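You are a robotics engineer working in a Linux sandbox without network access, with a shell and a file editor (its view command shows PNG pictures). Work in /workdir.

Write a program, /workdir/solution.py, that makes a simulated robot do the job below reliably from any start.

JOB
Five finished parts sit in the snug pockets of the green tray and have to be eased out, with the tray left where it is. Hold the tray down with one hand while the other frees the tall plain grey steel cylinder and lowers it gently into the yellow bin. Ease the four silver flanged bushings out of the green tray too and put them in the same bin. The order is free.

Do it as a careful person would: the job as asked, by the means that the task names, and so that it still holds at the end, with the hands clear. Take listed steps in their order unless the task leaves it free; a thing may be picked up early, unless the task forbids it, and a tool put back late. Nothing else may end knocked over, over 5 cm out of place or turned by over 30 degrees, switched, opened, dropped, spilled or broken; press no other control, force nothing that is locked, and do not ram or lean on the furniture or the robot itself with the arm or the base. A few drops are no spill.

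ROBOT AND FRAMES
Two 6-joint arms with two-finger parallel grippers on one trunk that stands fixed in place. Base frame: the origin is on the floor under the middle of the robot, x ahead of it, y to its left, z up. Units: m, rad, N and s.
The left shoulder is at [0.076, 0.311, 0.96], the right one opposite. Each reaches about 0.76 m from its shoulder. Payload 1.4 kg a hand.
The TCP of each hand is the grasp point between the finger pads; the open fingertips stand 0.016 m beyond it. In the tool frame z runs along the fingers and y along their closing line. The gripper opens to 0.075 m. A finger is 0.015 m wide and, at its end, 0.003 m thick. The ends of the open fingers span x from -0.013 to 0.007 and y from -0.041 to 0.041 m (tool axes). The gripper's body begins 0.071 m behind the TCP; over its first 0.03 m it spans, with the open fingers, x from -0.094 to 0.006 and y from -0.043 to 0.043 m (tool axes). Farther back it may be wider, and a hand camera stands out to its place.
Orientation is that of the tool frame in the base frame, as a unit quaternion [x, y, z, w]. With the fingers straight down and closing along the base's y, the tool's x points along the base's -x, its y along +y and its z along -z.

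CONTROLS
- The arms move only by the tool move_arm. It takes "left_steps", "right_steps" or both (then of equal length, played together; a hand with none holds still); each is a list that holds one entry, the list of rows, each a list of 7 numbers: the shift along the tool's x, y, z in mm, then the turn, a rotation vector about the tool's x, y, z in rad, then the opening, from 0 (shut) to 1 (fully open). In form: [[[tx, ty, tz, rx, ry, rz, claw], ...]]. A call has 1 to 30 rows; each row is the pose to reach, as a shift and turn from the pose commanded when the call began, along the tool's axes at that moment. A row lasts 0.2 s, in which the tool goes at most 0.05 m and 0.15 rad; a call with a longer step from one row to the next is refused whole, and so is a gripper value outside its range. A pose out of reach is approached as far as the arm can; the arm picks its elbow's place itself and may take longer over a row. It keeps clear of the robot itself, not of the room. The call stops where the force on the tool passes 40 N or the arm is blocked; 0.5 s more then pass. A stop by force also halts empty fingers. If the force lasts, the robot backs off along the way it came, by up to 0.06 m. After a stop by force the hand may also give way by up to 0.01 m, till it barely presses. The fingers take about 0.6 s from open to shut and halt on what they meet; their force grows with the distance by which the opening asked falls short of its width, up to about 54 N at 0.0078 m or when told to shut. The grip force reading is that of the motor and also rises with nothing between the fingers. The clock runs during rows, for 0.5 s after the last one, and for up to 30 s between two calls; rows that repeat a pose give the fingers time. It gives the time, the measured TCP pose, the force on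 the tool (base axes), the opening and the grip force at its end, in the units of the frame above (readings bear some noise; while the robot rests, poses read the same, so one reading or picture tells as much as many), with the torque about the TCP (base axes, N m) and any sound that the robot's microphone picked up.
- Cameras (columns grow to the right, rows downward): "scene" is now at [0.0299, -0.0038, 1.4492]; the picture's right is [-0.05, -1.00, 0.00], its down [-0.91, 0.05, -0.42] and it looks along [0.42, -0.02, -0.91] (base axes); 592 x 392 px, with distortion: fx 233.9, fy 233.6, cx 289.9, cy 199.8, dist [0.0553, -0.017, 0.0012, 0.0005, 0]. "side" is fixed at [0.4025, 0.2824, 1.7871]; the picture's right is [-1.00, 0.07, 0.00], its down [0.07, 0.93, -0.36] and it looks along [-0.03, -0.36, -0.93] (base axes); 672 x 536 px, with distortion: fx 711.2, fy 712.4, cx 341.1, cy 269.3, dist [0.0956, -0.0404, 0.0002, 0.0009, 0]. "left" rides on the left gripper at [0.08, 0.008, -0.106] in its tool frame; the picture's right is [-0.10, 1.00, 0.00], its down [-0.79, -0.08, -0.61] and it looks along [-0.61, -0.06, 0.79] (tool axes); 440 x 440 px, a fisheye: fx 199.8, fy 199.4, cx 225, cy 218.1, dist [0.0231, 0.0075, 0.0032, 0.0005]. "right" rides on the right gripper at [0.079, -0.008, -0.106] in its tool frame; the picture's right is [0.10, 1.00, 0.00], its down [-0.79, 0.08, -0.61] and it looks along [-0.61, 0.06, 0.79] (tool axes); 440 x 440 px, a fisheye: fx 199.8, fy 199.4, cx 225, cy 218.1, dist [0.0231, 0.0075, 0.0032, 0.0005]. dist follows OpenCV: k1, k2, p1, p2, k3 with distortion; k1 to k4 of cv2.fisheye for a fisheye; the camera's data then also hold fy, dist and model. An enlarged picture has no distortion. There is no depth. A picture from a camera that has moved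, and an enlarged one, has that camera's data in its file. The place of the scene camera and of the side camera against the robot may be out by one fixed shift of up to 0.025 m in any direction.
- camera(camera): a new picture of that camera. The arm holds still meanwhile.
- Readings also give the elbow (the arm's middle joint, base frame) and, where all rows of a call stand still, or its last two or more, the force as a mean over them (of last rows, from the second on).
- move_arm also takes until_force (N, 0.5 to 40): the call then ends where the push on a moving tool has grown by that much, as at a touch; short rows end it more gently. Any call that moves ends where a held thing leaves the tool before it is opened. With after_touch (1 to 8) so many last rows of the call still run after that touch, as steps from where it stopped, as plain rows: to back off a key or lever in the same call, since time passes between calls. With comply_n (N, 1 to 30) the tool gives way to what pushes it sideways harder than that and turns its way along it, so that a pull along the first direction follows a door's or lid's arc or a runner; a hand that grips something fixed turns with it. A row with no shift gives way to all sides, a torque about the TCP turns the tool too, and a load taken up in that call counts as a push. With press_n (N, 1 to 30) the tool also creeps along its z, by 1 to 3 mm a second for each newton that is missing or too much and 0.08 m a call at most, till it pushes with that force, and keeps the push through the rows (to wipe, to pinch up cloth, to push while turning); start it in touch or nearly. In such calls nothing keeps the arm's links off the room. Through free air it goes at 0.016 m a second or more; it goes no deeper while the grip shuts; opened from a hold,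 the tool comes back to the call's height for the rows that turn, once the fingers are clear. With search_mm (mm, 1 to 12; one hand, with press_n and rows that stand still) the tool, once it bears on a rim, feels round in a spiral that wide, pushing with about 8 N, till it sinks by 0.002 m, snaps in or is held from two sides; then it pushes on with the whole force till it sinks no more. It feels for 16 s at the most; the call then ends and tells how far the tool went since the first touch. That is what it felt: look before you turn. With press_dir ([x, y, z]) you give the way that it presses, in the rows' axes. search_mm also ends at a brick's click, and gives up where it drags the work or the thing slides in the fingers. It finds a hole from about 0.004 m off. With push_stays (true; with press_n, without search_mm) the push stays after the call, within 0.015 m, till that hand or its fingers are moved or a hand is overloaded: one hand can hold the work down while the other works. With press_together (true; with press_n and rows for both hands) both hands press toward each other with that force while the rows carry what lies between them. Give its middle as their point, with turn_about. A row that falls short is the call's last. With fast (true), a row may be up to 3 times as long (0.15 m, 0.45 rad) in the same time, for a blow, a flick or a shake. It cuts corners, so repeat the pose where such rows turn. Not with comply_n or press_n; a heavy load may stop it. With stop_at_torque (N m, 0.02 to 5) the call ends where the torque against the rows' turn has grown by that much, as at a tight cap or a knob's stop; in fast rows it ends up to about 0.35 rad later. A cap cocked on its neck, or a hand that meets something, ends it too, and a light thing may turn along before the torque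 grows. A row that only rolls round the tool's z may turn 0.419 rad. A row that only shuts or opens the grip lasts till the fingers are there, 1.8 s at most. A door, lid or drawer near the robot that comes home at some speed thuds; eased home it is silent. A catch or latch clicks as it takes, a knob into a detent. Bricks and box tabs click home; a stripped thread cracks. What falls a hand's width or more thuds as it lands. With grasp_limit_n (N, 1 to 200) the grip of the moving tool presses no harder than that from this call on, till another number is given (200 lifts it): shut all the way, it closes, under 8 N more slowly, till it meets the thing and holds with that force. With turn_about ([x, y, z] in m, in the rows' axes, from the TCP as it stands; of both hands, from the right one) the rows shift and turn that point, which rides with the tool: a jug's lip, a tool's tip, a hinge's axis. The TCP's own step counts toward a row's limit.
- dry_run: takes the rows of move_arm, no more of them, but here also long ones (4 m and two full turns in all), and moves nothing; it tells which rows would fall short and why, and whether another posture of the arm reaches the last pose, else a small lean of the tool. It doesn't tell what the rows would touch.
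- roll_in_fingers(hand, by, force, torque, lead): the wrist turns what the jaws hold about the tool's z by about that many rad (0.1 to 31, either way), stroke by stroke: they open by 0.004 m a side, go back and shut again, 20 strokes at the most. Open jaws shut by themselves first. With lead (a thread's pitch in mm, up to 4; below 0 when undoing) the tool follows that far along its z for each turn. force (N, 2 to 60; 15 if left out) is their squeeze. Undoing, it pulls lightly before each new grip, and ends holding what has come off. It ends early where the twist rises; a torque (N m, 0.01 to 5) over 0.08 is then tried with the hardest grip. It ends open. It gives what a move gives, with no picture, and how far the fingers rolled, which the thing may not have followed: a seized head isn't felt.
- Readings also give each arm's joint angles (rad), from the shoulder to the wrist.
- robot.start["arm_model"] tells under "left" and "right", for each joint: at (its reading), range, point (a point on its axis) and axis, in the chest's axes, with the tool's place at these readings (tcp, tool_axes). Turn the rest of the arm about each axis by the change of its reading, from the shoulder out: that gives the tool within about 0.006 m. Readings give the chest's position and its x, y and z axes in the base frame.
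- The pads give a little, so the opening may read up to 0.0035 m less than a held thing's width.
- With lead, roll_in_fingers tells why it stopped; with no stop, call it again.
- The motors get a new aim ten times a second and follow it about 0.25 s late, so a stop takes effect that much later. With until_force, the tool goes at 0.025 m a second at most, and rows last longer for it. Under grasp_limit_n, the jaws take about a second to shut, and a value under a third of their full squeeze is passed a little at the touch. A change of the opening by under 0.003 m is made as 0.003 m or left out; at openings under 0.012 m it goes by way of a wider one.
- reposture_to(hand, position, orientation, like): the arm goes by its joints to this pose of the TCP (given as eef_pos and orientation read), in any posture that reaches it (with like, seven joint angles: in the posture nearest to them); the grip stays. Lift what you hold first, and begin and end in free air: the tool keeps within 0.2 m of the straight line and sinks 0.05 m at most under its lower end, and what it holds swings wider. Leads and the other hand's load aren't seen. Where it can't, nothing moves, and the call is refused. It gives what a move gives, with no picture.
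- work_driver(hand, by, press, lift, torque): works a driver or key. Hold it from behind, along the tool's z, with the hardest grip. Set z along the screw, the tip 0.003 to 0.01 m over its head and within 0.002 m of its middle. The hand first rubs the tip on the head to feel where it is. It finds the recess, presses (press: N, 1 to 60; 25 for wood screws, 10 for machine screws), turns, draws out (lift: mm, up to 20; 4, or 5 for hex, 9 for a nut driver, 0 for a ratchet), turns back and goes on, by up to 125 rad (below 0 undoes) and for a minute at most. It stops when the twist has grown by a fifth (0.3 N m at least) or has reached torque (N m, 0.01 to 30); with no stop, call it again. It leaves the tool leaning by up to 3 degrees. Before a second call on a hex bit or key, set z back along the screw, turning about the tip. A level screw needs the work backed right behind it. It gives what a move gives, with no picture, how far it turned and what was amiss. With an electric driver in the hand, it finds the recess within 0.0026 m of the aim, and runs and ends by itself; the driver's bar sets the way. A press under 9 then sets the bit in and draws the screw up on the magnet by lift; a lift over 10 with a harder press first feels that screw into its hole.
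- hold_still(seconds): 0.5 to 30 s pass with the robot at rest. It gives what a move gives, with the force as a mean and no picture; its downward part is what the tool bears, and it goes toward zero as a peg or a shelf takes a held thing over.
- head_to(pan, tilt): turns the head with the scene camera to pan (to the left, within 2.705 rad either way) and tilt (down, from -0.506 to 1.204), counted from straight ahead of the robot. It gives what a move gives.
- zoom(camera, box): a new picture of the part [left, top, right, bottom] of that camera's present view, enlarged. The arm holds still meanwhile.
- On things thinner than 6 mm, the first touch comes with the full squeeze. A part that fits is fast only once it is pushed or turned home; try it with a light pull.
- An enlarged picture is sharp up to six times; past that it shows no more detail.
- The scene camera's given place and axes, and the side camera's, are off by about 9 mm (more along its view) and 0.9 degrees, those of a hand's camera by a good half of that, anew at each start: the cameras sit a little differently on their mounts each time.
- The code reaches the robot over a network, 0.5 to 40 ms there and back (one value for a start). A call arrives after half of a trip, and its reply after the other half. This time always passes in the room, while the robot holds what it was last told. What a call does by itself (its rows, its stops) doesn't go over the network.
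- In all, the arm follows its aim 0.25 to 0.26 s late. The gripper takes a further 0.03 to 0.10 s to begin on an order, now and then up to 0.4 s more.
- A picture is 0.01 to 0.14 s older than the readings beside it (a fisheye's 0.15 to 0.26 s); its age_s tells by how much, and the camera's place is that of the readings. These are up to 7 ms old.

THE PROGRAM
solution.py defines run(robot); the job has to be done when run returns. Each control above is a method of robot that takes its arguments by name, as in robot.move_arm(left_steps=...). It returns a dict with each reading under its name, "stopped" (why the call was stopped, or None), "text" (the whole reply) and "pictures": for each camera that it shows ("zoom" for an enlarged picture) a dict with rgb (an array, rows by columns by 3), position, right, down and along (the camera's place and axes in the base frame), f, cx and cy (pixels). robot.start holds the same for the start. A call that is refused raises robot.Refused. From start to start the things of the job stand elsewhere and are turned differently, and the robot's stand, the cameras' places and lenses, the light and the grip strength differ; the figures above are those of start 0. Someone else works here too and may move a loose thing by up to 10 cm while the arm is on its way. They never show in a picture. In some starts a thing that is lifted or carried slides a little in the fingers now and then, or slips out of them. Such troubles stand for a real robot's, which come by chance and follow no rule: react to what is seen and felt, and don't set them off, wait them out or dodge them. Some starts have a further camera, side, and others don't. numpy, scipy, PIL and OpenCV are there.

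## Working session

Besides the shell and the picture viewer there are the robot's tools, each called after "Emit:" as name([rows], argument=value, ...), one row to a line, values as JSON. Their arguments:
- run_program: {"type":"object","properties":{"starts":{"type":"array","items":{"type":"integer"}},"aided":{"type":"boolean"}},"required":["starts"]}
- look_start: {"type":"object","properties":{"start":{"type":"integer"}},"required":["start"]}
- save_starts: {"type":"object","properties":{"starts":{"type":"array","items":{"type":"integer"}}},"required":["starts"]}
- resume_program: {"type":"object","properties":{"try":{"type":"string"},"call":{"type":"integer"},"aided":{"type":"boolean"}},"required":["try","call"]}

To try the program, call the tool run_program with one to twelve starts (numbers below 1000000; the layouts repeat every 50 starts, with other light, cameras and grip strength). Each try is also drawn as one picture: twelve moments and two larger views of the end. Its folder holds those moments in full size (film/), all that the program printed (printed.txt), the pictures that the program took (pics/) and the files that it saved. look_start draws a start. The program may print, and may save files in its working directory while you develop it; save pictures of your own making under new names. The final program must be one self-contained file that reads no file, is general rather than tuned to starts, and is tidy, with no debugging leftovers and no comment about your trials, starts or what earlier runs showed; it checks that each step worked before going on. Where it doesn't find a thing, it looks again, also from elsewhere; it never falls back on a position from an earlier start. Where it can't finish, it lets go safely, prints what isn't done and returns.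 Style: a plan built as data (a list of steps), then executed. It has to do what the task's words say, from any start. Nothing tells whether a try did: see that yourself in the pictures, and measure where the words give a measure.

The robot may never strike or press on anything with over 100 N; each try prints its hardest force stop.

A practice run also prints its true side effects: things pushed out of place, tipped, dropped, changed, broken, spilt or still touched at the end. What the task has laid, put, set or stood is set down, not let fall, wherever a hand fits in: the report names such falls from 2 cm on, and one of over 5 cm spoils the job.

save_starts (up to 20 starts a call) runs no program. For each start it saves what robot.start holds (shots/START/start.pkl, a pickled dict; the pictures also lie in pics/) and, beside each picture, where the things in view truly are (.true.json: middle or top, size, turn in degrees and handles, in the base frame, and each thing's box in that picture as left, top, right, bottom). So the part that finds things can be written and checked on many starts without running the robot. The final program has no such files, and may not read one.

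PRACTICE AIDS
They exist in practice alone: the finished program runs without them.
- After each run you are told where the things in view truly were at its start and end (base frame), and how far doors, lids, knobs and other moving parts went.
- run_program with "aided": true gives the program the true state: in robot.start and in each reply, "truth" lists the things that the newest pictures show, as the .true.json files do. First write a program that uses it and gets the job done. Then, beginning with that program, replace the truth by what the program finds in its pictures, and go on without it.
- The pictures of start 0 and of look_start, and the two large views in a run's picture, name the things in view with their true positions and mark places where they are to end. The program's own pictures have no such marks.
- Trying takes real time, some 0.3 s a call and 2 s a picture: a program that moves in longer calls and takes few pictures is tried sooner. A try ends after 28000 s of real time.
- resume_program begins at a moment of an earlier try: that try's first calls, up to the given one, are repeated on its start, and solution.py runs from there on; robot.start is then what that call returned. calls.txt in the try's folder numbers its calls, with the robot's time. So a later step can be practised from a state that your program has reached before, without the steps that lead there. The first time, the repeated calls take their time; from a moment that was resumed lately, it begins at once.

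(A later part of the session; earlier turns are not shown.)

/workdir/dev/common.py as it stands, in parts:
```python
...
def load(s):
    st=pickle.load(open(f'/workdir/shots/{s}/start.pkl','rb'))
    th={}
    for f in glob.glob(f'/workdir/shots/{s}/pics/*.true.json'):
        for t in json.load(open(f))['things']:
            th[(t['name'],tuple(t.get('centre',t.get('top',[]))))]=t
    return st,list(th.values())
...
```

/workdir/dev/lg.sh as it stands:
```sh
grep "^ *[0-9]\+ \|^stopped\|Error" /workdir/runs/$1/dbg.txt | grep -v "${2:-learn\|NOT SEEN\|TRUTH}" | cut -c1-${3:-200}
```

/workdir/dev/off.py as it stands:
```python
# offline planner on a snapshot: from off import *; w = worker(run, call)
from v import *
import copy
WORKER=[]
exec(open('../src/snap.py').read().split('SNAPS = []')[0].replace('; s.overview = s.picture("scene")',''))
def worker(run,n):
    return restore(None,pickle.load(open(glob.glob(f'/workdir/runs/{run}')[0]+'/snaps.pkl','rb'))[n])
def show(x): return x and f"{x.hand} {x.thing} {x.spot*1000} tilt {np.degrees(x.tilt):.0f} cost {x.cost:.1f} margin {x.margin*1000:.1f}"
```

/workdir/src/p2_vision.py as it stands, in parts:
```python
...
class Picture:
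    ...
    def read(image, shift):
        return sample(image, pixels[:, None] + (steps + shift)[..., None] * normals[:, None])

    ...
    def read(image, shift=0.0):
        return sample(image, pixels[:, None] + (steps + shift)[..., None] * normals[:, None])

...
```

```bash
cd /workdir/dev; bash lg.sh 033_start213 "learn\|NOT SEEN\|refine\|!!" 230 | awk '$1>=75 && $1<=122'; echo;  bash lg.sh 033_start230 "learn\|NOT SEEN\|refine\|!!" 230 | awk '$1>=126 && $1<=135 || $1>=176 && $1<=186'; cat > slips.py <<'EOF'
from off import *
import os
for r in sorted(glob.glob('../runs/*')):
    if not os.path.exists(r+'/log.pkl') or not os.path.exists(r+'/dbg.txt') or 'left the tool' not in open(r+'/dbg.txt').read() or r[8:11]<sys.argv[1]: continue
    C=pickle.load(open(r+'/log.pkl','rb'))[1]
    for i,(c,_,k,rep) in enumerate(C):
        if 'left the tool' in (rep.get('stopped') or ''):
            h='left' if '(left' in rep['stopped'] else 'right'
            j=i
            while j>0 and not (f'{h}_steps' in C[j-1][2] and C[j-1][2][f'{h}_steps'][0][-1][6]>0): j-=1
            while f'{h}_steps' not in C[j][2]: j+=1
            g=C[j][3]; d=(np.array(rep[h+'_eef_pos'])-g[h+'_eef_pos'])*1000
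            print(r[8:],i+1,h,'gap',g[h+'_finger_gap'],'F',g[h+'_grasp_force'],'dt %.1f'%(rep['t']-g['t']),'calls',i-j,'moved',d,'z',rep[h+'_eef_pos'][2])
EOF
python slips.py 000
```

```text
 76   slide right z 196.6 err [-1.8  0.2 -3.4] defl [-2. -3. -3. -3.  0.  1.] F [-6.1, -2.3, -0.5] gap 0.0605
 76 PUT steel cylinder right bin [20.5 62.7  4. ] tilt 48 lean 7 cost 5.8 margin 2.0 believed [22.4 65.  34. ]
 77 ROUTE flanged bushing tray | right tray [-75.8  25.2   4. ] tilt 52 side -45 cost 5.4 | left tray [-25.2 -25.2   4. ] tilt 40 side 0 cost 2.5 | left bin [ 41.  -35.1   4. ] tilt 40 side 20 cost 6.9 5.1s
 80   slide left z 80.1 err [-0.9 -0.5 -2.7] defl [ 1. -6. -2.  3. -1.  0.] F [3.5, 1.2, -0.5] gap 0.0
 81  travel left t 152.1 err [0.2 0.  1.4] gap 0.0
 86  travel right t 162.5 err [-1.3 -1.5 -0. ] gap 0.0
 89   slide right z 81.9 err [-0.6  0.1 -0.6] defl [ 0.  2. -3. -0. -6.  1.] F [3.7, 6.3, -1.6] gap 0.0
 90   slide right z 41.9 err [-1.5 -0.1  2. ] defl [ -1.   9.  -3. -13.  -4.  -3.] F [-0.7, -2.7, 2.3] gap 0.0
 92   slide right z 21.9 err [1.7 1.6 4. ] defl [ 2.  6.  5. -6. -7.  2.] F [2.2, 5.3, -0.7] gap 0.0
 96  travel left t 177.0 err [-1.8  0.5 -1.3] gap 0.037
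 99   slide left z 96.8 err [1.  0.8 0.5] defl [-2. -2.  6. -5.  0. -3.] F [-1.7, 0.0, 1.2] gap 0.037
100   slide left z 54.8 err [-0.8 -0.6 -0.3] defl [ 1.  0. -1. -2.  0. -2.] F [-3.6, 0.5, 1.1] gap 0.037
102   slide left z 31.8 err [-1.4 -0.2 -0.1] defl [-0.  1. -2. -4.  2.  1.] F [-2.9, -0.1, 0.7] gap 0.037
104   slide left z 96.8 err [-1.6  0.2 -6.1] defl [ -1. -18.  -9.  -1.  -3.  -1.] F [-0.8, -0.5, -1.1] gap 0.0269
108   slide right z 81.9 err [ 0.2 -1.1 -3.1] defl [ 1. -6.  0.  1. -0. -2.] F [-1.5, -2.3, 0.7] gap 0.0
111  travel right t 214.2 err [-1.4  2.  -0.6] gap 0.0
113  travel left t 222.2 err [0.6 2.4 1.2] gap 0.0269
116   slide left z 182.7 err [ 0.8  1.6 -1. ] defl [ -3. -11.  -1. -22.   3.  -2.] F [4.4, -3.6, -0.4] gap 0.0269
117   slide left z 117.7 err [ 0.7  0.8 -1.6] defl [ -2. -12.  -2. -18.   2.  -0.] F [-6.3, 5.6, -0.9] gap 0.0269
121 SETBACK the flanged bushing slipped out of the left hand
122   slide left z 182.7 err [-0.6  2.4 -2.2] defl [ -2.  -1.   0. -11.   2.  -3.] F [-11.2, 10.3, -2.6] gap 0.0

127   slide left z 97.4 err [-0.4  1.   0.2] defl [-1.  0.  1. -4. -3. -1.] F [-1.0, 0.1, 0.2] gap 0.037
128   slide left z 55.4 err [0.1 0.6 0.4] defl [-0. -1.  4. -6. -3. -1.] F [1.3, -0.8, -0.1] gap 0.037
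130   slide left z 32.4 err [-1.7  1.5 -0.1] defl [-1.  3. -5. -2. -3. -2.] F [-2.6, 1.2, -0.8] gap 0.037
131   slide left z 32.4 err [-1.5  0.8 -0.2] defl [-1.  2. -4. -2. -1.  1.] F [-2.2, 0.3, -0.4] gap 0.037
135 SETBACK the flanged bushing slipped out of the left hand
177   slide left z 97.3 err [-0.9  0.1 -0.4] defl [-0. -1.  1. -6.  0.  5.] F [-4.2, 1.8, -0.7] gap 0.045
178   slide left z 55.3 err [-1.7  0.6  0. ] defl [-0.  5. -8.  3. -0. -2.] F [-1.8, 0.6, -0.8] gap 0.045
180   slide left z 55.3 err [0.5 0.2 0.4] defl [ 0.  2. -3.  5. -2. -1.] F [1.0, 0.3, -0.6] gap 0.045
181   slide left z 32.3 err [-0.8  1.3  0.9] defl [-2.  5. -4. -1. -1. -1.] F [-3.0, 0.6, -0.8] gap 0.045
182   slide left z 32.3 err [0.3 0.  0.7] defl [-2.  2. -1.  0.  4. -0.] F [0.0, -0.6, 1.1] gap 0.045
186 SETBACK the flanged bushing slipped out of the left hand
019_start12 98 left gap 0.0269 F 59.9 dt 5.6 calls 2 moved [13.5  5.9 66.6] z 0.816
019_start26 54 right gap 0.0445 F 53.8 dt 4.7 calls 2 moved [20.9 16.6 76.6] z 0.8525
024_start10 135 right gap 0.0267 F 51.7 dt 5.9 calls 2 moved [-1.3 -2.2 57.7] z 0.811
025_start0 295 right gap 0.0269 F 53.9 dt 5.5 calls 2 moved [ 2.3  2.2 60.3] z 0.8181
026_start34 190 left gap 0.027 F 58.0 dt 28.5 calls 8 moved [ 21.3 -27.7  90.6] z 0.8381
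026_start42 132 right gap 0.0269 F 57.2 dt 5.1 calls 2 moved [ 0.7 -0.2 60.3] z 0.8023
026_start42 240 right gap 0.0269 F 57.1 dt 5.6 calls 2 moved [-1.1 -0.9 60.5] z 0.807
026_start42 289 right gap 0.0269 F 57.3 dt 3.5 calls 1 moved [ 0.6 -0.7 21.6] z 0.7677
026_start62 55 left gap 0.0444 F 60.2 dt 5.3 calls 2 moved [-7.4 -4.1 81.9] z 0.8434
026_start62 108 right gap 0.0439 F 60.5 dt 20.8 calls 5 moved [ 185.6 -250.5  216.6] z 1.0019
026_start62 376 left gap 0.0269 F 60.2 dt 4.6 calls 2 moved [ 2.6  0.1 54.7] z 0.8026
029_start69 141 right gap 0.0268 F 57.9 dt 4.3 calls 1 moved [ 2.1  1.4 62.8] z 0.8109
033_start213 119 left gap 0.0269 F 55.1 dt 44.4 calls 16 moved [  -4.1 -372.7   73.8] z 0.83
033_start220 55 right gap 0.0445 F 55.1 dt 4.8 calls 1 moved [ 18.7  16.9 113.2] z 0.8852
033_start227 51 right gap 0.0441 F 60.2 dt 5.4 calls 1 moved [ 21.7  16.8 116.4] z 0.8844
033_start230 133 left gap 0.027 F 51.1 dt 2.5 calls 1 moved [ 3.7  0.1 23.4] z 0.7735
033_start230 184 left gap 0.027 F 51.1 dt 4.3 calls 1 moved [ 3.3 -0.5 67.5] z 0.8187
```

Emit:
run_program(starts=[232,235,236,237,239,240,241,243,245,246,247,248])

```text
start 232: the program ran to its end; ended at 674 s after 315 calls; force stops 0; side effects: none; picture: runs/034_start232/film.png
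truly, at the start (base frame, m): pocket tray middle [0.476, 0.03, 0.723], turned -90.0 degrees; steel blank middle [0.451, -0.046, 0.749], turned -90.0 degrees; parts bin middle [0.457, -0.364, 0.777], turned 15.0 degrees; flanged bushing middle [0.451, 0.055, 0.732], turned -90.0 degrees; flanged bushing middle [0.501, 0.055, 0.732], turned -90.0 degrees; flanged bushing middle [0.501, 0.005, 0.732], turned -90.0 degrees; flanged bushing middle [0.501, 0.106, 0.732], turned -90.0 degrees
truly, at the end (base frame, m): pocket tray middle [0.476, 0.029, 0.723], turned -90.0 degrees; steel blank middle [0.435, -0.29, 0.749], turned -112.0 degrees; parts bin middle [0.457, -0.364, 0.777], turned 15.0 degrees; flanged bushing middle [0.482, -0.447, 0.732], turned 108.0 degrees; flanged bushing middle [0.471, -0.348, 0.732], turned -68.0 degrees; flanged bushing middle [0.421, -0.377, 0.732], turned -122.0 degrees; flanged bushing middle [0.49, -0.396, 0.732], turned 164.0 degrees
truly, parts that move: bench scale tare button slides from 0 (shut) to 2 (open) mm: -0 at the start, -0 to -0 on the way, -0 at the end; gauge lifting lever turns from 0 (shut) to 60 (open) degrees: 0 at the start, 0 to 0 on the way, 0 at the end; gauge power button slides from 0 (shut) to 3 (open) mm: -0 at the start, -0 to -0 on the way, -0 at the end; gauge plunger slides from 0 (shut) to 21 (open) mm: -0 at the start, -0 to -0 on the way, -0 at the end
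put part 2 of 5 into the bin: the flanged bushing slipped out of the right hand
put part 4 of 5 into the bin: the flanged bushing slipped out of the right hand
All five parts are in the bin.

start 235: the program ran to its end; ended at 601 s after 282 calls; force stops 0; side effects: none; picture: runs/034_start235/film.png
truly, at the start (base frame, m): pocket tray middle [0.52, 0.023, 0.723], turned -90.0 degrees; steel blank middle [0.495, -0.053, 0.749], turned -90.0 degrees; parts bin middle [0.446, -0.366, 0.777], turned -103.0 degrees; flanged bushing middle [0.495, 0.048, 0.732], turned -90.0 degrees; flanged bushing middle [0.545, 0.048, 0.732], turned -90.0 degrees; flanged bushing middle [0.545, -0.002, 0.732], turned -90.0 degrees; flanged bushing middle [0.545, 0.099, 0.732], turned -90.0 degrees
truly, at the end (base frame, m): pocket tray middle [0.519, 0.024, 0.723], turned -90.0 degrees; steel blank middle [0.423, -0.319, 0.749], turned -143.0 degrees; parts bin middle [0.446, -0.366, 0.777], turned -103.0 degrees; flanged bushing middle [0.434, -0.404, 0.732], turned -50.0 degrees; flanged bushing middle [0.465, -0.35, 0.732], turned -151.0 degrees; flanged bushing middle [0.515, -0.376, 0.732], turned -43.0 degrees; flanged bushing middle [0.382, -0.371, 0.732], turned -152.0 degrees
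truly, parts that move: bench scale tare button slides from 0 (shut) to 2 (open) mm: -0 at the start, -0 to -0 on the way, -0 at the end; gauge lifting lever turns from 0 (shut) to 60 (open) degrees: 0 at the start, 0 to 0 on the way, 0 at the end; gauge power button slides from 0 (shut) to 3 (open) mm: -0 at the start, -0 to -0 on the way, -0 at the end; gauge plunger slides from 0 (shut) to 21 (open) mm: -0 at the start, -0 to -0 on the way, -0 at the end
put part 2 of 5 into the bin: the flanged bushing slipped out of the right hand
put part 3 of 5 into the bin: the flanged bushing slipped out of the right hand
All five parts are in the bin.

start 236: the program ran to its end; ended at 492 s after 239 calls; force stops 0; side effects: none; picture: runs/034_start236/film.png
truly, at the start (base frame, m): pocket tray middle [0.46, 0.03, 0.723], turned -90.0 degrees; steel blank middle [0.435, -0.046, 0.749], turned -90.0 degrees; parts bin middle [0.454, -0.307, 0.777], turned 171.0 degrees; flanged bushing middle [0.435, 0.055, 0.732], turned -90.0 degrees; flanged bushing middle [0.485, 0.055, 0.732], turned -90.0 degrees; flanged bushing middle [0.485, 0.005, 0.732], turned -90.0 degrees; flanged bushing middle [0.485, 0.106, 0.732], turned -90.0 degrees; reject tray middle [0.597, 0.37, 0.735], turned -90.0 degrees
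truly, at the end (base frame, m): pocket tray middle [0.459, 0.033, 0.723], turned -90.0 degrees; steel blank middle [0.444, -0.385, 0.749], turned 37.0 degrees; parts bin middle [0.454, -0.307, 0.777], turned 171.0 degrees; flanged bushing middle [0.481, -0.279, 0.732], turned 84.0 degrees; flanged bushing middle [0.467, -0.223, 0.732], turned -108.0 degrees; flanged bushing middle [0.423, -0.268, 0.732], turned -145.0 degrees; flanged bushing middle [0.449, -0.322, 0.732], turned 106.0 degrees
truly, parts that move: bench scale tare button slides from 0 (shut) to 2 (open) mm: -0 at the start, -0 to -0 on the way, -0 at the end; gauge lifting lever turns from 0 (shut) to 60 (open) degrees: 0 at the start, 0 to 0 on the way, 0 at the end; gauge power button slides from 0 (shut) to 3 (open) mm: -0 at the start, -0 to -0 on the way, -0 at the end
All five parts are in the bin.

start 237: the program ran to its end; ended at 592 s after 281 calls; force stops 0; side effects: none; picture: runs/034_start237/film.png
truly, at the start (base frame, m): pocket tray middle [0.52, 0.024, 0.723], turned -90.0 degrees; steel blank middle [0.495, -0.052, 0.749], turned -90.0 degrees; parts bin middle [0.45, -0.417, 0.777], turned 24.0 degrees; flanged bushing middle [0.495, 0.049, 0.732], turned -90.0 degrees; flanged bushing middle [0.545, 0.049, 0.732], turned -90.0 degrees; flanged bushing middle [0.545, -0.001, 0.732], turned -90.0 degrees; flanged bushing middle [0.545, 0.1, 0.732], turned -90.0 degrees
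truly, at the end (base frame, m): pocket tray middle [0.52, 0.025, 0.723], turned -89.0 degrees; steel blank middle [0.416, -0.346, 0.749], turned -85.0 degrees; parts bin middle [0.45, -0.417, 0.777], turned 24.0 degrees; flanged bushing middle [0.523, -0.477, 0.732], turned 137.0 degrees; flanged bushing middle [0.485, -0.443, 0.732], turned 136.0 degrees; flanged bushing middle [0.436, -0.428, 0.732], turned -102.0 degrees; flanged bushing middle [0.468, -0.503, 0.732], turned 168.0 degrees
truly, parts that move: bench scale tare button slides from 0 (shut) to 2 (open) mm: -0 at the start, -0 to -0 on the way, -0 at the end; gauge lifting lever turns from 0 (shut) to 60 (open) degrees: 0 at the start, 0 to 0 on the way, 0 at the end; gauge power button slides from 0 (shut) to 3 (open) mm: -0 at the start, -0 to -0 on the way, -0 at the end; gauge plunger slides from 0 (shut) to 21 (open) mm: -0 at the start, -0 to -0 on the way, -0 at the end
put part 2 of 5 into the bin: the flanged bushing slipped out of the right hand
All five parts are in the bin.

start 239: the program ran to its end; ended at 541 s after 258 calls; force stops 0; side effects: none; picture: runs/034_start239/film.png
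truly, at the start (base frame, m): pocket tray middle [0.47, 0.122, 0.723], turned -90.0 degrees; steel blank middle [0.445, 0.046, 0.749], turned -90.0 degrees; parts bin middle [0.387, -0.216, 0.777], turned 176.0 degrees; flanged bushing middle [0.445, 0.147, 0.732], turned -90.0 degrees; flanged bushing middle [0.495, 0.147, 0.732], turned -90.0 degrees; flanged bushing middle [0.495, 0.097, 0.732], turned -90.0 degrees; flanged bushing middle [0.495, 0.198, 0.732], turned -90.0 degrees
truly, at the end (base frame, m): pocket tray middle [0.469, 0.122, 0.723], turned -90.0 degrees; steel blank middle [0.366, -0.245, 0.749], turned -118.0 degrees; parts bin middle [0.387, -0.216, 0.777], turned 176.0 degrees; flanged bushing middle [0.431, -0.152, 0.732], turned -122.0 degrees; flanged bushing middle [0.43, -0.203, 0.732], turned -99.0 degrees; flanged bushing middle [0.392, -0.132, 0.732], turned -72.0 degrees; flanged bushing middle [0.371, -0.179, 0.732], turned -138.0 degrees
truly, parts that move: bench scale tare button slides from 0 (shut) to 2 (open) mm: -0 at the start, -0 to -0 on the way, -0 at the end; gauge lifting lever turns from 0 (shut) to 60 (open) degrees: 0 at the start, 0 to 0 on the way, 0 at the end; gauge power button slides from 0 (shut) to 3 (open) mm: -0 at the start, -0 to -0 on the way, -0 at the end; gauge plunger slides from 0 (shut) to 21 (open) mm: -0 at the start, -0 to -0 on the way, -0 at the end
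put part 3 of 5 into the bin: the left hand does not see the bin
All five parts are in the bin.

start 240: the program ran to its end; ended at 720 s after 341 calls; force stops 0; side effects: none; picture: runs/034_start240/film.png
truly, at the start (base frame, m): pocket tray middle [0.47, 0.194, 0.723], turned -90.0 degrees; steel blank middle [0.445, 0.118, 0.749], turned -90.0 degrees; parts bin middle [0.398, -0.132, 0.777], turned 175.0 degrees; flanged bushing middle [0.445, 0.219, 0.732], turned -90.0 degrees; flanged bushing middle [0.495, 0.219, 0.732], turned -90.0 degrees; flanged bushing middle [0.495, 0.169, 0.732], turned -90.0 degrees; flanged bushing middle [0.495, 0.27, 0.732], turned -90.0 degrees; bench scale tare button middle [0.589, -0.365, 0.734], slid to -0.0 (shut 0.0, open 0.002); bench scale middle [0.675, -0.31, 0.724], turned -90.0 degrees; gauge lifting lever middle [0.835, -0.343, 0.9], turned to 0.0 degrees (shut 0.0, open 60.0)
truly, at the end (base frame, m): pocket tray middle [0.47, 0.196, 0.723], turned -89.0 degrees; steel blank middle [0.395, -0.175, 0.749], turned -86.0 degrees; parts bin middle [0.398, -0.132, 0.777], turned 175.0 degrees; flanged bushing middle [0.36, -0.125, 0.732], turned -162.0 degrees; flanged bushing middle [0.418, -0.115, 0.732], turned -144.0 degrees; flanged bushing middle [0.432, -0.05, 0.732], turned -112.0 degrees; flanged bushing middle [0.368, -0.062, 0.732], turned -51.0 degrees
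truly, parts that move: bench scale tare button slides from 0 (shut) to 2 (open) mm: -0 at the start, -0 to -0 on the way, -0 at the end; gauge lifting lever turns from 0 (shut) to 60 (open) degrees: 0 at the start, 0 to 0 on the way, 0 at the end; gauge power button slides from 0 (shut) to 3 (open) mm: -0 at the start, -0 to -0 on the way, -0 at the end; gauge plunger slides from 0 (shut) to 21 (open) mm: -0 at the start, -0 to -0 on the way, -0 at the end
put part 1 of 5 into the bin: the steel cylinder slipped out of the right hand
put part 3 of 5 into the bin: the flanged bushing slipped out of the left hand
All five parts are in the bin.

start 241: the program ran to its end; ended at 565 s after 271 calls; force stops 0; side effects: none; picture: runs/034_start241/film.png
truly, at the start (base frame, m): pocket tray middle [0.52, 0.107, 0.723], turned -90.0 degrees; steel blank middle [0.495, 0.031, 0.749], turned -90.0 degrees; parts bin middle [0.442, -0.216, 0.777], turned -19.0 degrees; flanged bushing middle [0.495, 0.132, 0.732], turned -90.0 degrees; flanged bushing middle [0.545, 0.132, 0.732], turned -90.0 degrees; flanged bushing middle [0.545, 0.082, 0.732], turned -90.0 degrees; flanged bushing middle [0.545, 0.183, 0.732], turned -90.0 degrees; bench scale tare button middle [0.639, -0.415, 0.734], slid to -0.0 (shut 0.0, open 0.002); bench scale middle [0.725, -0.36, 0.724], turned -90.0 degrees
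truly, at the end (base frame, m): pocket tray middle [0.516, 0.107, 0.723], turned -90.0 degrees; steel blank middle [0.418, -0.294, 0.749], turned -34.0 degrees; parts bin middle [0.442, -0.216, 0.777], turned -19.0 degrees; flanged bushing middle [0.49, -0.163, 0.732], turned -145.0 degrees; flanged bushing middle [0.465, -0.24, 0.732], turned -107.0 degrees; flanged bushing middle [0.401, -0.221, 0.732], turned -160.0 degrees; flanged bushing middle [0.439, -0.176, 0.732], turned -63.0 degrees
truly, parts that move: bench scale tare button slides from 0 (shut) to 2 (open) mm: -0 at the start, -0 to -0 on the way, -0 at the end; gauge lifting lever turns from 0 (shut) to 60 (open) degrees: 0 at the start, 0 to 0 on the way, 0 at the end; gauge power button slides from 0 (shut) to 3 (open) mm: -0 at the start, -0 to -0 on the way, -0 at the end; gauge plunger slides from 0 (shut) to 21 (open) mm: -0 at the start, -0 to -0 on the way, -0 at the end
put part 2 of 5 into the bin: the flanged bushing slipped out of the right hand
All five parts are in the bin.

start 243: the program ran to its end; ended at 557 s after 286 calls; force stops 0; side effects: none; picture: runs/034_start243/film.png
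truly, at the start (base frame, m): pocket tray middle [0.57, 0.076, 0.723], turned -90.0 degrees; steel blank middle [0.545, 0.0, 0.749], turned -90.0 degrees; parts bin middle [0.501, -0.289, 0.777], turned -179.0 degrees; flanged bushing middle [0.545, 0.101, 0.732], turned -90.0 degrees; flanged bushing middle [0.595, 0.101, 0.732], turned -90.0 degrees; flanged bushing middle [0.595, 0.051, 0.732], turned -90.0 degrees; flanged bushing middle [0.595, 0.152, 0.732], turned -90.0 degrees
truly, at the end (base frame, m): pocket tray middle [0.568, 0.076, 0.723], turned -90.0 degrees; steel blank middle [0.504, -0.368, 0.749], turned 99.0 degrees; parts bin middle [0.501, -0.289, 0.777], turned -179.0 degrees; flanged bushing middle [0.545, -0.321, 0.732], turned 122.0 degrees; flanged bushing middle [0.528, -0.272, 0.732], turned 149.0 degrees; flanged bushing middle [0.484, -0.238, 0.732], turned -57.0 degrees; flanged bushing middle [0.464, -0.303, 0.732], turned -169.0 degrees
truly, parts that move: bench scale tare button slides from 0 (shut) to 2 (open) mm: -0 at the start, -0 to -0 on the way, -0 at the end; gauge lifting lever turns from 0 (shut) to 60 (open) degrees: 0 at the start, 0 to 0 on the way, 0 at the end; gauge power button slides from 0 (shut) to 3 (open) mm: -0 at the start, -0 to -0 on the way, -0 at the end; gauge plunger slides from 0 (shut) to 21 (open) mm: -0 at the start, -0 to -0 on the way, -0 at the end
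All five parts are in the bin.

start 245: the program ran to its end; ended at 664 s after 302 calls; force stops 0; side effects: none; picture: runs/034_start245/film.png
truly, at the start (base frame, m): pocket tray middle [0.47, 0.169, 0.723], turned -90.0 degrees; steel blank middle [0.445, 0.093, 0.749], turned -90.0 degrees; parts bin middle [0.386, -0.245, 0.777], turned -168.0 degrees; flanged bushing middle [0.445, 0.194, 0.732], turned -90.0 degrees; flanged bushing middle [0.495, 0.194, 0.732], turned -90.0 degrees; flanged bushing middle [0.495, 0.144, 0.732], turned -90.0 degrees; flanged bushing middle [0.495, 0.245, 0.732], turned -90.0 degrees; bench scale tare button middle [0.589, -0.315, 0.734], slid to -0.0 (shut 0.0, open 0.002); bench scale middle [0.675, -0.26, 0.724], turned -90.0 degrees; gauge lifting lever middle [0.835, -0.293, 0.9], turned to 0.0 degrees (shut 0.0, open 60.0)
truly, at the end (base frame, m): pocket tray middle [0.467, 0.169, 0.723], turned -90.0 degrees; steel blank middle [0.4, -0.321, 0.749], turned 78.0 degrees; parts bin middle [0.386, -0.245, 0.777], turned -168.0 degrees; flanged bushing middle [0.418, -0.207, 0.732], turned -107.0 degrees; flanged bushing middle [0.364, -0.219, 0.732], turned -82.0 degrees; flanged bushing middle [0.39, -0.264, 0.732], turned 95.0 degrees; flanged bushing middle [0.387, -0.16, 0.732], turned -98.0 degrees
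truly, parts that move: bench scale tare button slides from 0 (shut) to 2 (open) mm: -0 at the start, -0 to -0 on the way, -0 at the end; gauge lifting lever turns from 0 (shut) to 60 (open) degrees: 0 at the start, 0 to 0 on the way, 0 at the end; gauge power button slides from 0 (shut) to 3 (open) mm: -0 at the start, -0 to -0 on the way, -0 at the end; gauge plunger slides from 0 (shut) to 21 (open) mm: -0 at the start, -0 to -0 on the way, -0 at the end
put part 1 of 5 into the bin: the steel cylinder slipped out of the right hand
All five parts are in the bin.

start 246: the program ran to its end; ended at 503 s after 255 calls; force stops 0; side effects: none; picture: runs/034_start246/film.png
truly, at the start (base frame, m): pocket tray middle [0.57, 0.053, 0.723], turned -90.0 degrees; steel blank middle [0.545, -0.023, 0.749], turned -90.0 degrees; parts bin middle [0.482, -0.289, 0.777], turned -158.0 degrees; flanged bushing middle [0.545, 0.078, 0.732], turned -90.0 degrees; flanged bushing middle [0.595, 0.078, 0.732], turned -90.0 degrees; flanged bushing middle [0.595, 0.028, 0.732], turned -90.0 degrees; flanged bushing middle [0.595, 0.129, 0.732], turned -90.0 degrees
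truly, at the end (base frame, m): pocket tray middle [0.567, 0.054, 0.723], turned -90.0 degrees; steel blank middle [0.514, -0.362, 0.749], turned 112.0 degrees; parts bin middle [0.482, -0.289, 0.777], turned -158.0 degrees; flanged bushing middle [0.474, -0.314, 0.732], turned 113.0 degrees; flanged bushing middle [0.516, -0.256, 0.732], turned 171.0 degrees; flanged bushing middle [0.447, -0.25, 0.732], turned 150.0 degrees; flanged bushing middle [0.472, -0.203, 0.732], turned -47.0 degrees
truly, parts that move: bench scale tare button slides from 0 (shut) to 2 (open) mm: -0 at the start, -0 to -0 on the way, -0 at the end; gauge lifting lever turns from 0 (shut) to 60 (open) degrees: 0 at the start, 0 to 0 on the way, 0 at the end; gauge power button slides from 0 (shut) to 3 (open) mm: -0 at the start, -0 to -0 on the way, -0 at the end; gauge plunger slides from 0 (shut) to 21 (open) mm: -0 at the start, -0 to -0 on the way, -0 at the end
All five parts are in the bin.

start 247: the program ran to its end; ended at 706 s after 344 calls; force stops 0; side effects: none; picture: runs/034_start247/film.png
truly, at the start (base frame, m): pocket tray middle [0.52, -0.01, 0.723], turned -90.0 degrees; steel blank middle [0.495, -0.086, 0.749], turned -90.0 degrees; parts bin middle [0.472, -0.324, 0.777], turned -16.0 degrees; flanged bushing middle [0.495, 0.015, 0.732], turned -90.0 degrees; flanged bushing middle [0.545, 0.015, 0.732], turned -90.0 degrees; flanged bushing middle [0.545, -0.035, 0.732], turned -90.0 degrees; flanged bushing middle [0.545, 0.066, 0.732], turned -90.0 degrees
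truly, at the end (base frame, m): pocket tray middle [0.519, -0.009, 0.723], turned -90.0 degrees; steel blank middle [0.517, -0.319, 0.749], turned -141.0 degrees; parts bin middle [0.491, -0.395, 0.777], turned -16.0 degrees; flanged bushing middle [0.468, -0.476, 0.732], turned 9.0 degrees; flanged bushing middle [0.501, -0.432, 0.732], turned -125.0 degrees; flanged bushing middle [0.444, -0.418, 0.732], turned -133.0 degrees; flanged bushing middle [0.498, -0.378, 0.732], turned -66.0 degrees
truly, parts that move: bench scale tare button slides from 0 (shut) to 2 (open) mm: -0 at the start, -0 to -0 on the way, -0 at the end; gauge lifting lever turns from 0 (shut) to 60 (open) degrees: 0 at the start, 0 to 0 on the way, 0 at the end; gauge power button slides from 0 (shut) to 3 (open) mm: -0 at the start, -0 to -0 on the way, -0 at the end; gauge plunger slides from 0 (shut) to 21 (open) mm: -0 at the start, -0 to -0 on the way, -0 at the end
find the parts in the tray: the five parts are not all seen in the tray
find the parts in the tray: the five parts are not all seen in the tray
put part 3 of 5 into the bin: the flanged bushing slipped out of the right hand
All five parts are in the bin.

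start 248: the program ran to its end; ended at 446 s after 219 calls; force stops 0; side effects: none; picture: runs/034_start248/film.png
truly, at the start (base frame, m): pocket tray middle [0.52, 0.123, 0.723], turned -90.0 degrees; steel blank middle [0.495, 0.047, 0.749], turned -90.0 degrees; parts bin middle [0.492, -0.312, 0.777], turned -12.0 degrees; flanged bushing middle [0.495, 0.148, 0.732], turned -90.0 degrees; flanged bushing middle [0.545, 0.148, 0.732], turned -90.0 degrees; flanged bushing middle [0.545, 0.098, 0.732], turned -90.0 degrees; flanged bushing middle [0.545, 0.199, 0.732], turned -90.0 degrees; bench scale tare button middle [0.639, -0.365, 0.734], slid to -0.0 (shut 0.0, open 0.002); bench scale middle [0.725, -0.31, 0.724], turned -90.0 degrees
truly, at the end (base frame, m): pocket tray middle [0.519, 0.122, 0.723], turned -90.0 degrees; steel blank middle [0.508, -0.234, 0.749], turned -100.0 degrees; parts bin middle [0.492, -0.312, 0.777], turned -12.0 degrees; flanged bushing middle [0.519, -0.286, 0.732], turned -59.0 degrees; flanged bushing middle [0.526, -0.368, 0.732], turned -86.0 degrees; flanged bushing middle [0.477, -0.395, 0.732], turned 105.0 degrees; flanged bushing middle [0.494, -0.329, 0.732], turned -62.0 degrees
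truly, parts that move: bench scale tare button slides from 0 (shut) to 2 (open) mm: -0 at the start, -0 to -0 on the way, -0 at the end; gauge lifting lever turns from 0 (shut) to 60 (open) degrees: 0 at the start, 0 to 0 on the way, 0 at the end; gauge power button slides from 0 (shut) to 3 (open) mm: -0 at the start, -0 to -0 on the way, -0 at the end; gauge plunger slides from 0 (shut) to 21 (open) mm: -0 at the start, -0 to -0 on the way, -0 at the end
All five parts are in the bin.
```

```bash
cd /workdir/dev; awk '$1<=100' ../runs/034_start247/dbg.txt | grep "^ *[0-9]" | grep -v slide | cut -c1-150 | head -50; python v.py 034_start247 "call<80 and name=='tray'" 4
```

```text
 11    learn scene tray True 160 0.81 news [ 16.5   2.2 -16.2] left [ 5.3 -0.3 -0.5] thing [-2.5 12.5  1.1]
 12    learn scene bin True 149 0.94 news [ 8.  -3.8 10.5] left [ 5.4 -9.3  7.3] thing [-2.6 -2.8 -0.2]
 13  travel right t 14.2 err [-1.7  0.3 -1.2] gap 0.0749
 15    learn right bin True 145 1.00 news [-35.3  61.5  -0.1] left [ 0.1  1.3 -0.5] thing [  6.3 -66.6  -1.3]
 16  travel right t 18.3 err [ 0.1 -1.4  0.8] gap 0.0749
 17    learn right tray False 133 0.67 news [70.8 29.  -2.9] left [70.8 29.  -2.9] thing [0. 0. 0.]
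 17    NOT SEEN right tray
 18  travel right t 22.1 err [ 0.   0.9 -0.7] gap 0.0749
 19    learn right tray False 117 0.61 news [69.7 30.  -0.9] left [69.7 30.  -0.9] thing [0. 0. 0.]
 19    NOT SEEN right tray
 20  travel right t 25.7 err [-0.9 -1.3 -1.7] gap 0.0749
 21    learn right tray False 120 0.61 news [67.3 29.8 -1.1] left [67.3 29.8 -1.1] thing [0. 0. 0.]
 21    NOT SEEN right tray
 22  travel right t 31.5 err [-1.   0.5 -0.3] gap 0.0749
 24  travel left t 38.8 err [-1.5 -0.5 -1.2] gap 0.0749
 26    learn left tray False 132 0.67 news [57.5 20.8 -5.9] left [57.5 20.8 -5.9] thing [0. 0. 0.]
 26    NOT SEEN left tray
 27  travel left t 42.4 err [ 0.3 -0.6 -2.9] gap 0.0749
 28    NOT SEEN left tray
 29  travel left t 46.4 err [-2.   0.7 -1.9] gap 0.0749
 30    NOT SEEN left tray
 31  travel left t 50.9 err [-0.4 -1.7  1.6] gap 0.0749
 32    learn left bin True 141 0.99 news [ -2.8  12.3 -14.2] left [-0.   0.2 -0.4] thing [ 0.6 -1.7  0.8]
 34  travel left t 60.5 err [-0.8 -0.4  0.5] gap 0.0749
 34 SETBACK the five parts are not all seen in the tray
 37    learn scene tray True 165 0.83 news [ 2.5 -2.1 -3. ] left [ 2.4 -1.1 -1.2] thing [0.5 0.5 0. ]
 38    learn scene bin True 154 0.99 news [-1.6 -7.6  3.2] left [ -2.8 -10.2   2.2] thing [0.4 0.4 0. ]
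 39  travel right t 66.7 err [-0.8 -0.5  1.7] gap 0.0749
 40    learn right bin False 149 0.97 news [ 38.5 -58.9  -2.1] left [ 38.5 -58.9  -2.1] thing [0. 0. 0.]
 40    learn right bin False 150 0.97 news [ 38.5 -58.9  -2. ] left [ 38.5 -58.9  -2. ] thing [0. 0. 0.]
 40    learn right bin True 150 0.97 news [ 2.7  2.6 -2. ] left [0.  0.1 0.1] thing [-6.2 -2.7 -0. ]
 41  travel right t 71.1 err [ 0.7 -1.7  0.3] gap 0.0749
 42    learn right tray False 138 0.70 news [67.5 29.  -0.8] left [67.5 29.  -0.8] thing [0. 0. 0.]
 42    NOT SEEN right tray
 43  travel right t 74.9 err [ 0.7 -0.4  2.8] gap 0.0749
 44    NOT SEEN right tray
 45  travel right t 78.7 err [-0.5 -0.7 -1.5] gap 0.0749
 46    learn right tray False 120 0.61 news [66.1 27.7 -0.3] left [66.1 27.7 -0.3] thing [0. 0. 0.]
 46    NOT SEEN right tray
 47  travel right t 84.1 err [ 0.8  0.9 -0. ] gap 0.0749
 49  travel left t 91.4 err [-0.8  0.8  2.1] gap 0.0749
 50    learn left tray False 132 0.67 news [71.1 21.9  4.5] left [71.1 21.9  4.5] thing [0. 0. 0.]
 50    NOT SEEN left tray
 51  travel left t 94.5 err [-0.4  0.4 -2.5] gap 0.0749
 52    learn left tray False 119 0.60 news [71.3 21.3  4.7] left [71.3 21.3  4.7] thing [0. 0. 0.]
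 52    NOT SEEN left tray
 53  travel left t 98.4 err [-0.1 -0.   0.7] gap 0.0749
 54    NOT SEEN left tray
 55  travel left t 102.9 err [-0.1 -0.3  2.7] gap 0.0749
 56    learn left bin True 158 1.00 news [-6.5 -7.3 -0.6] left [-0.4 -0.5  0.1] thing [ 2.3  1.4 -0. ]
```

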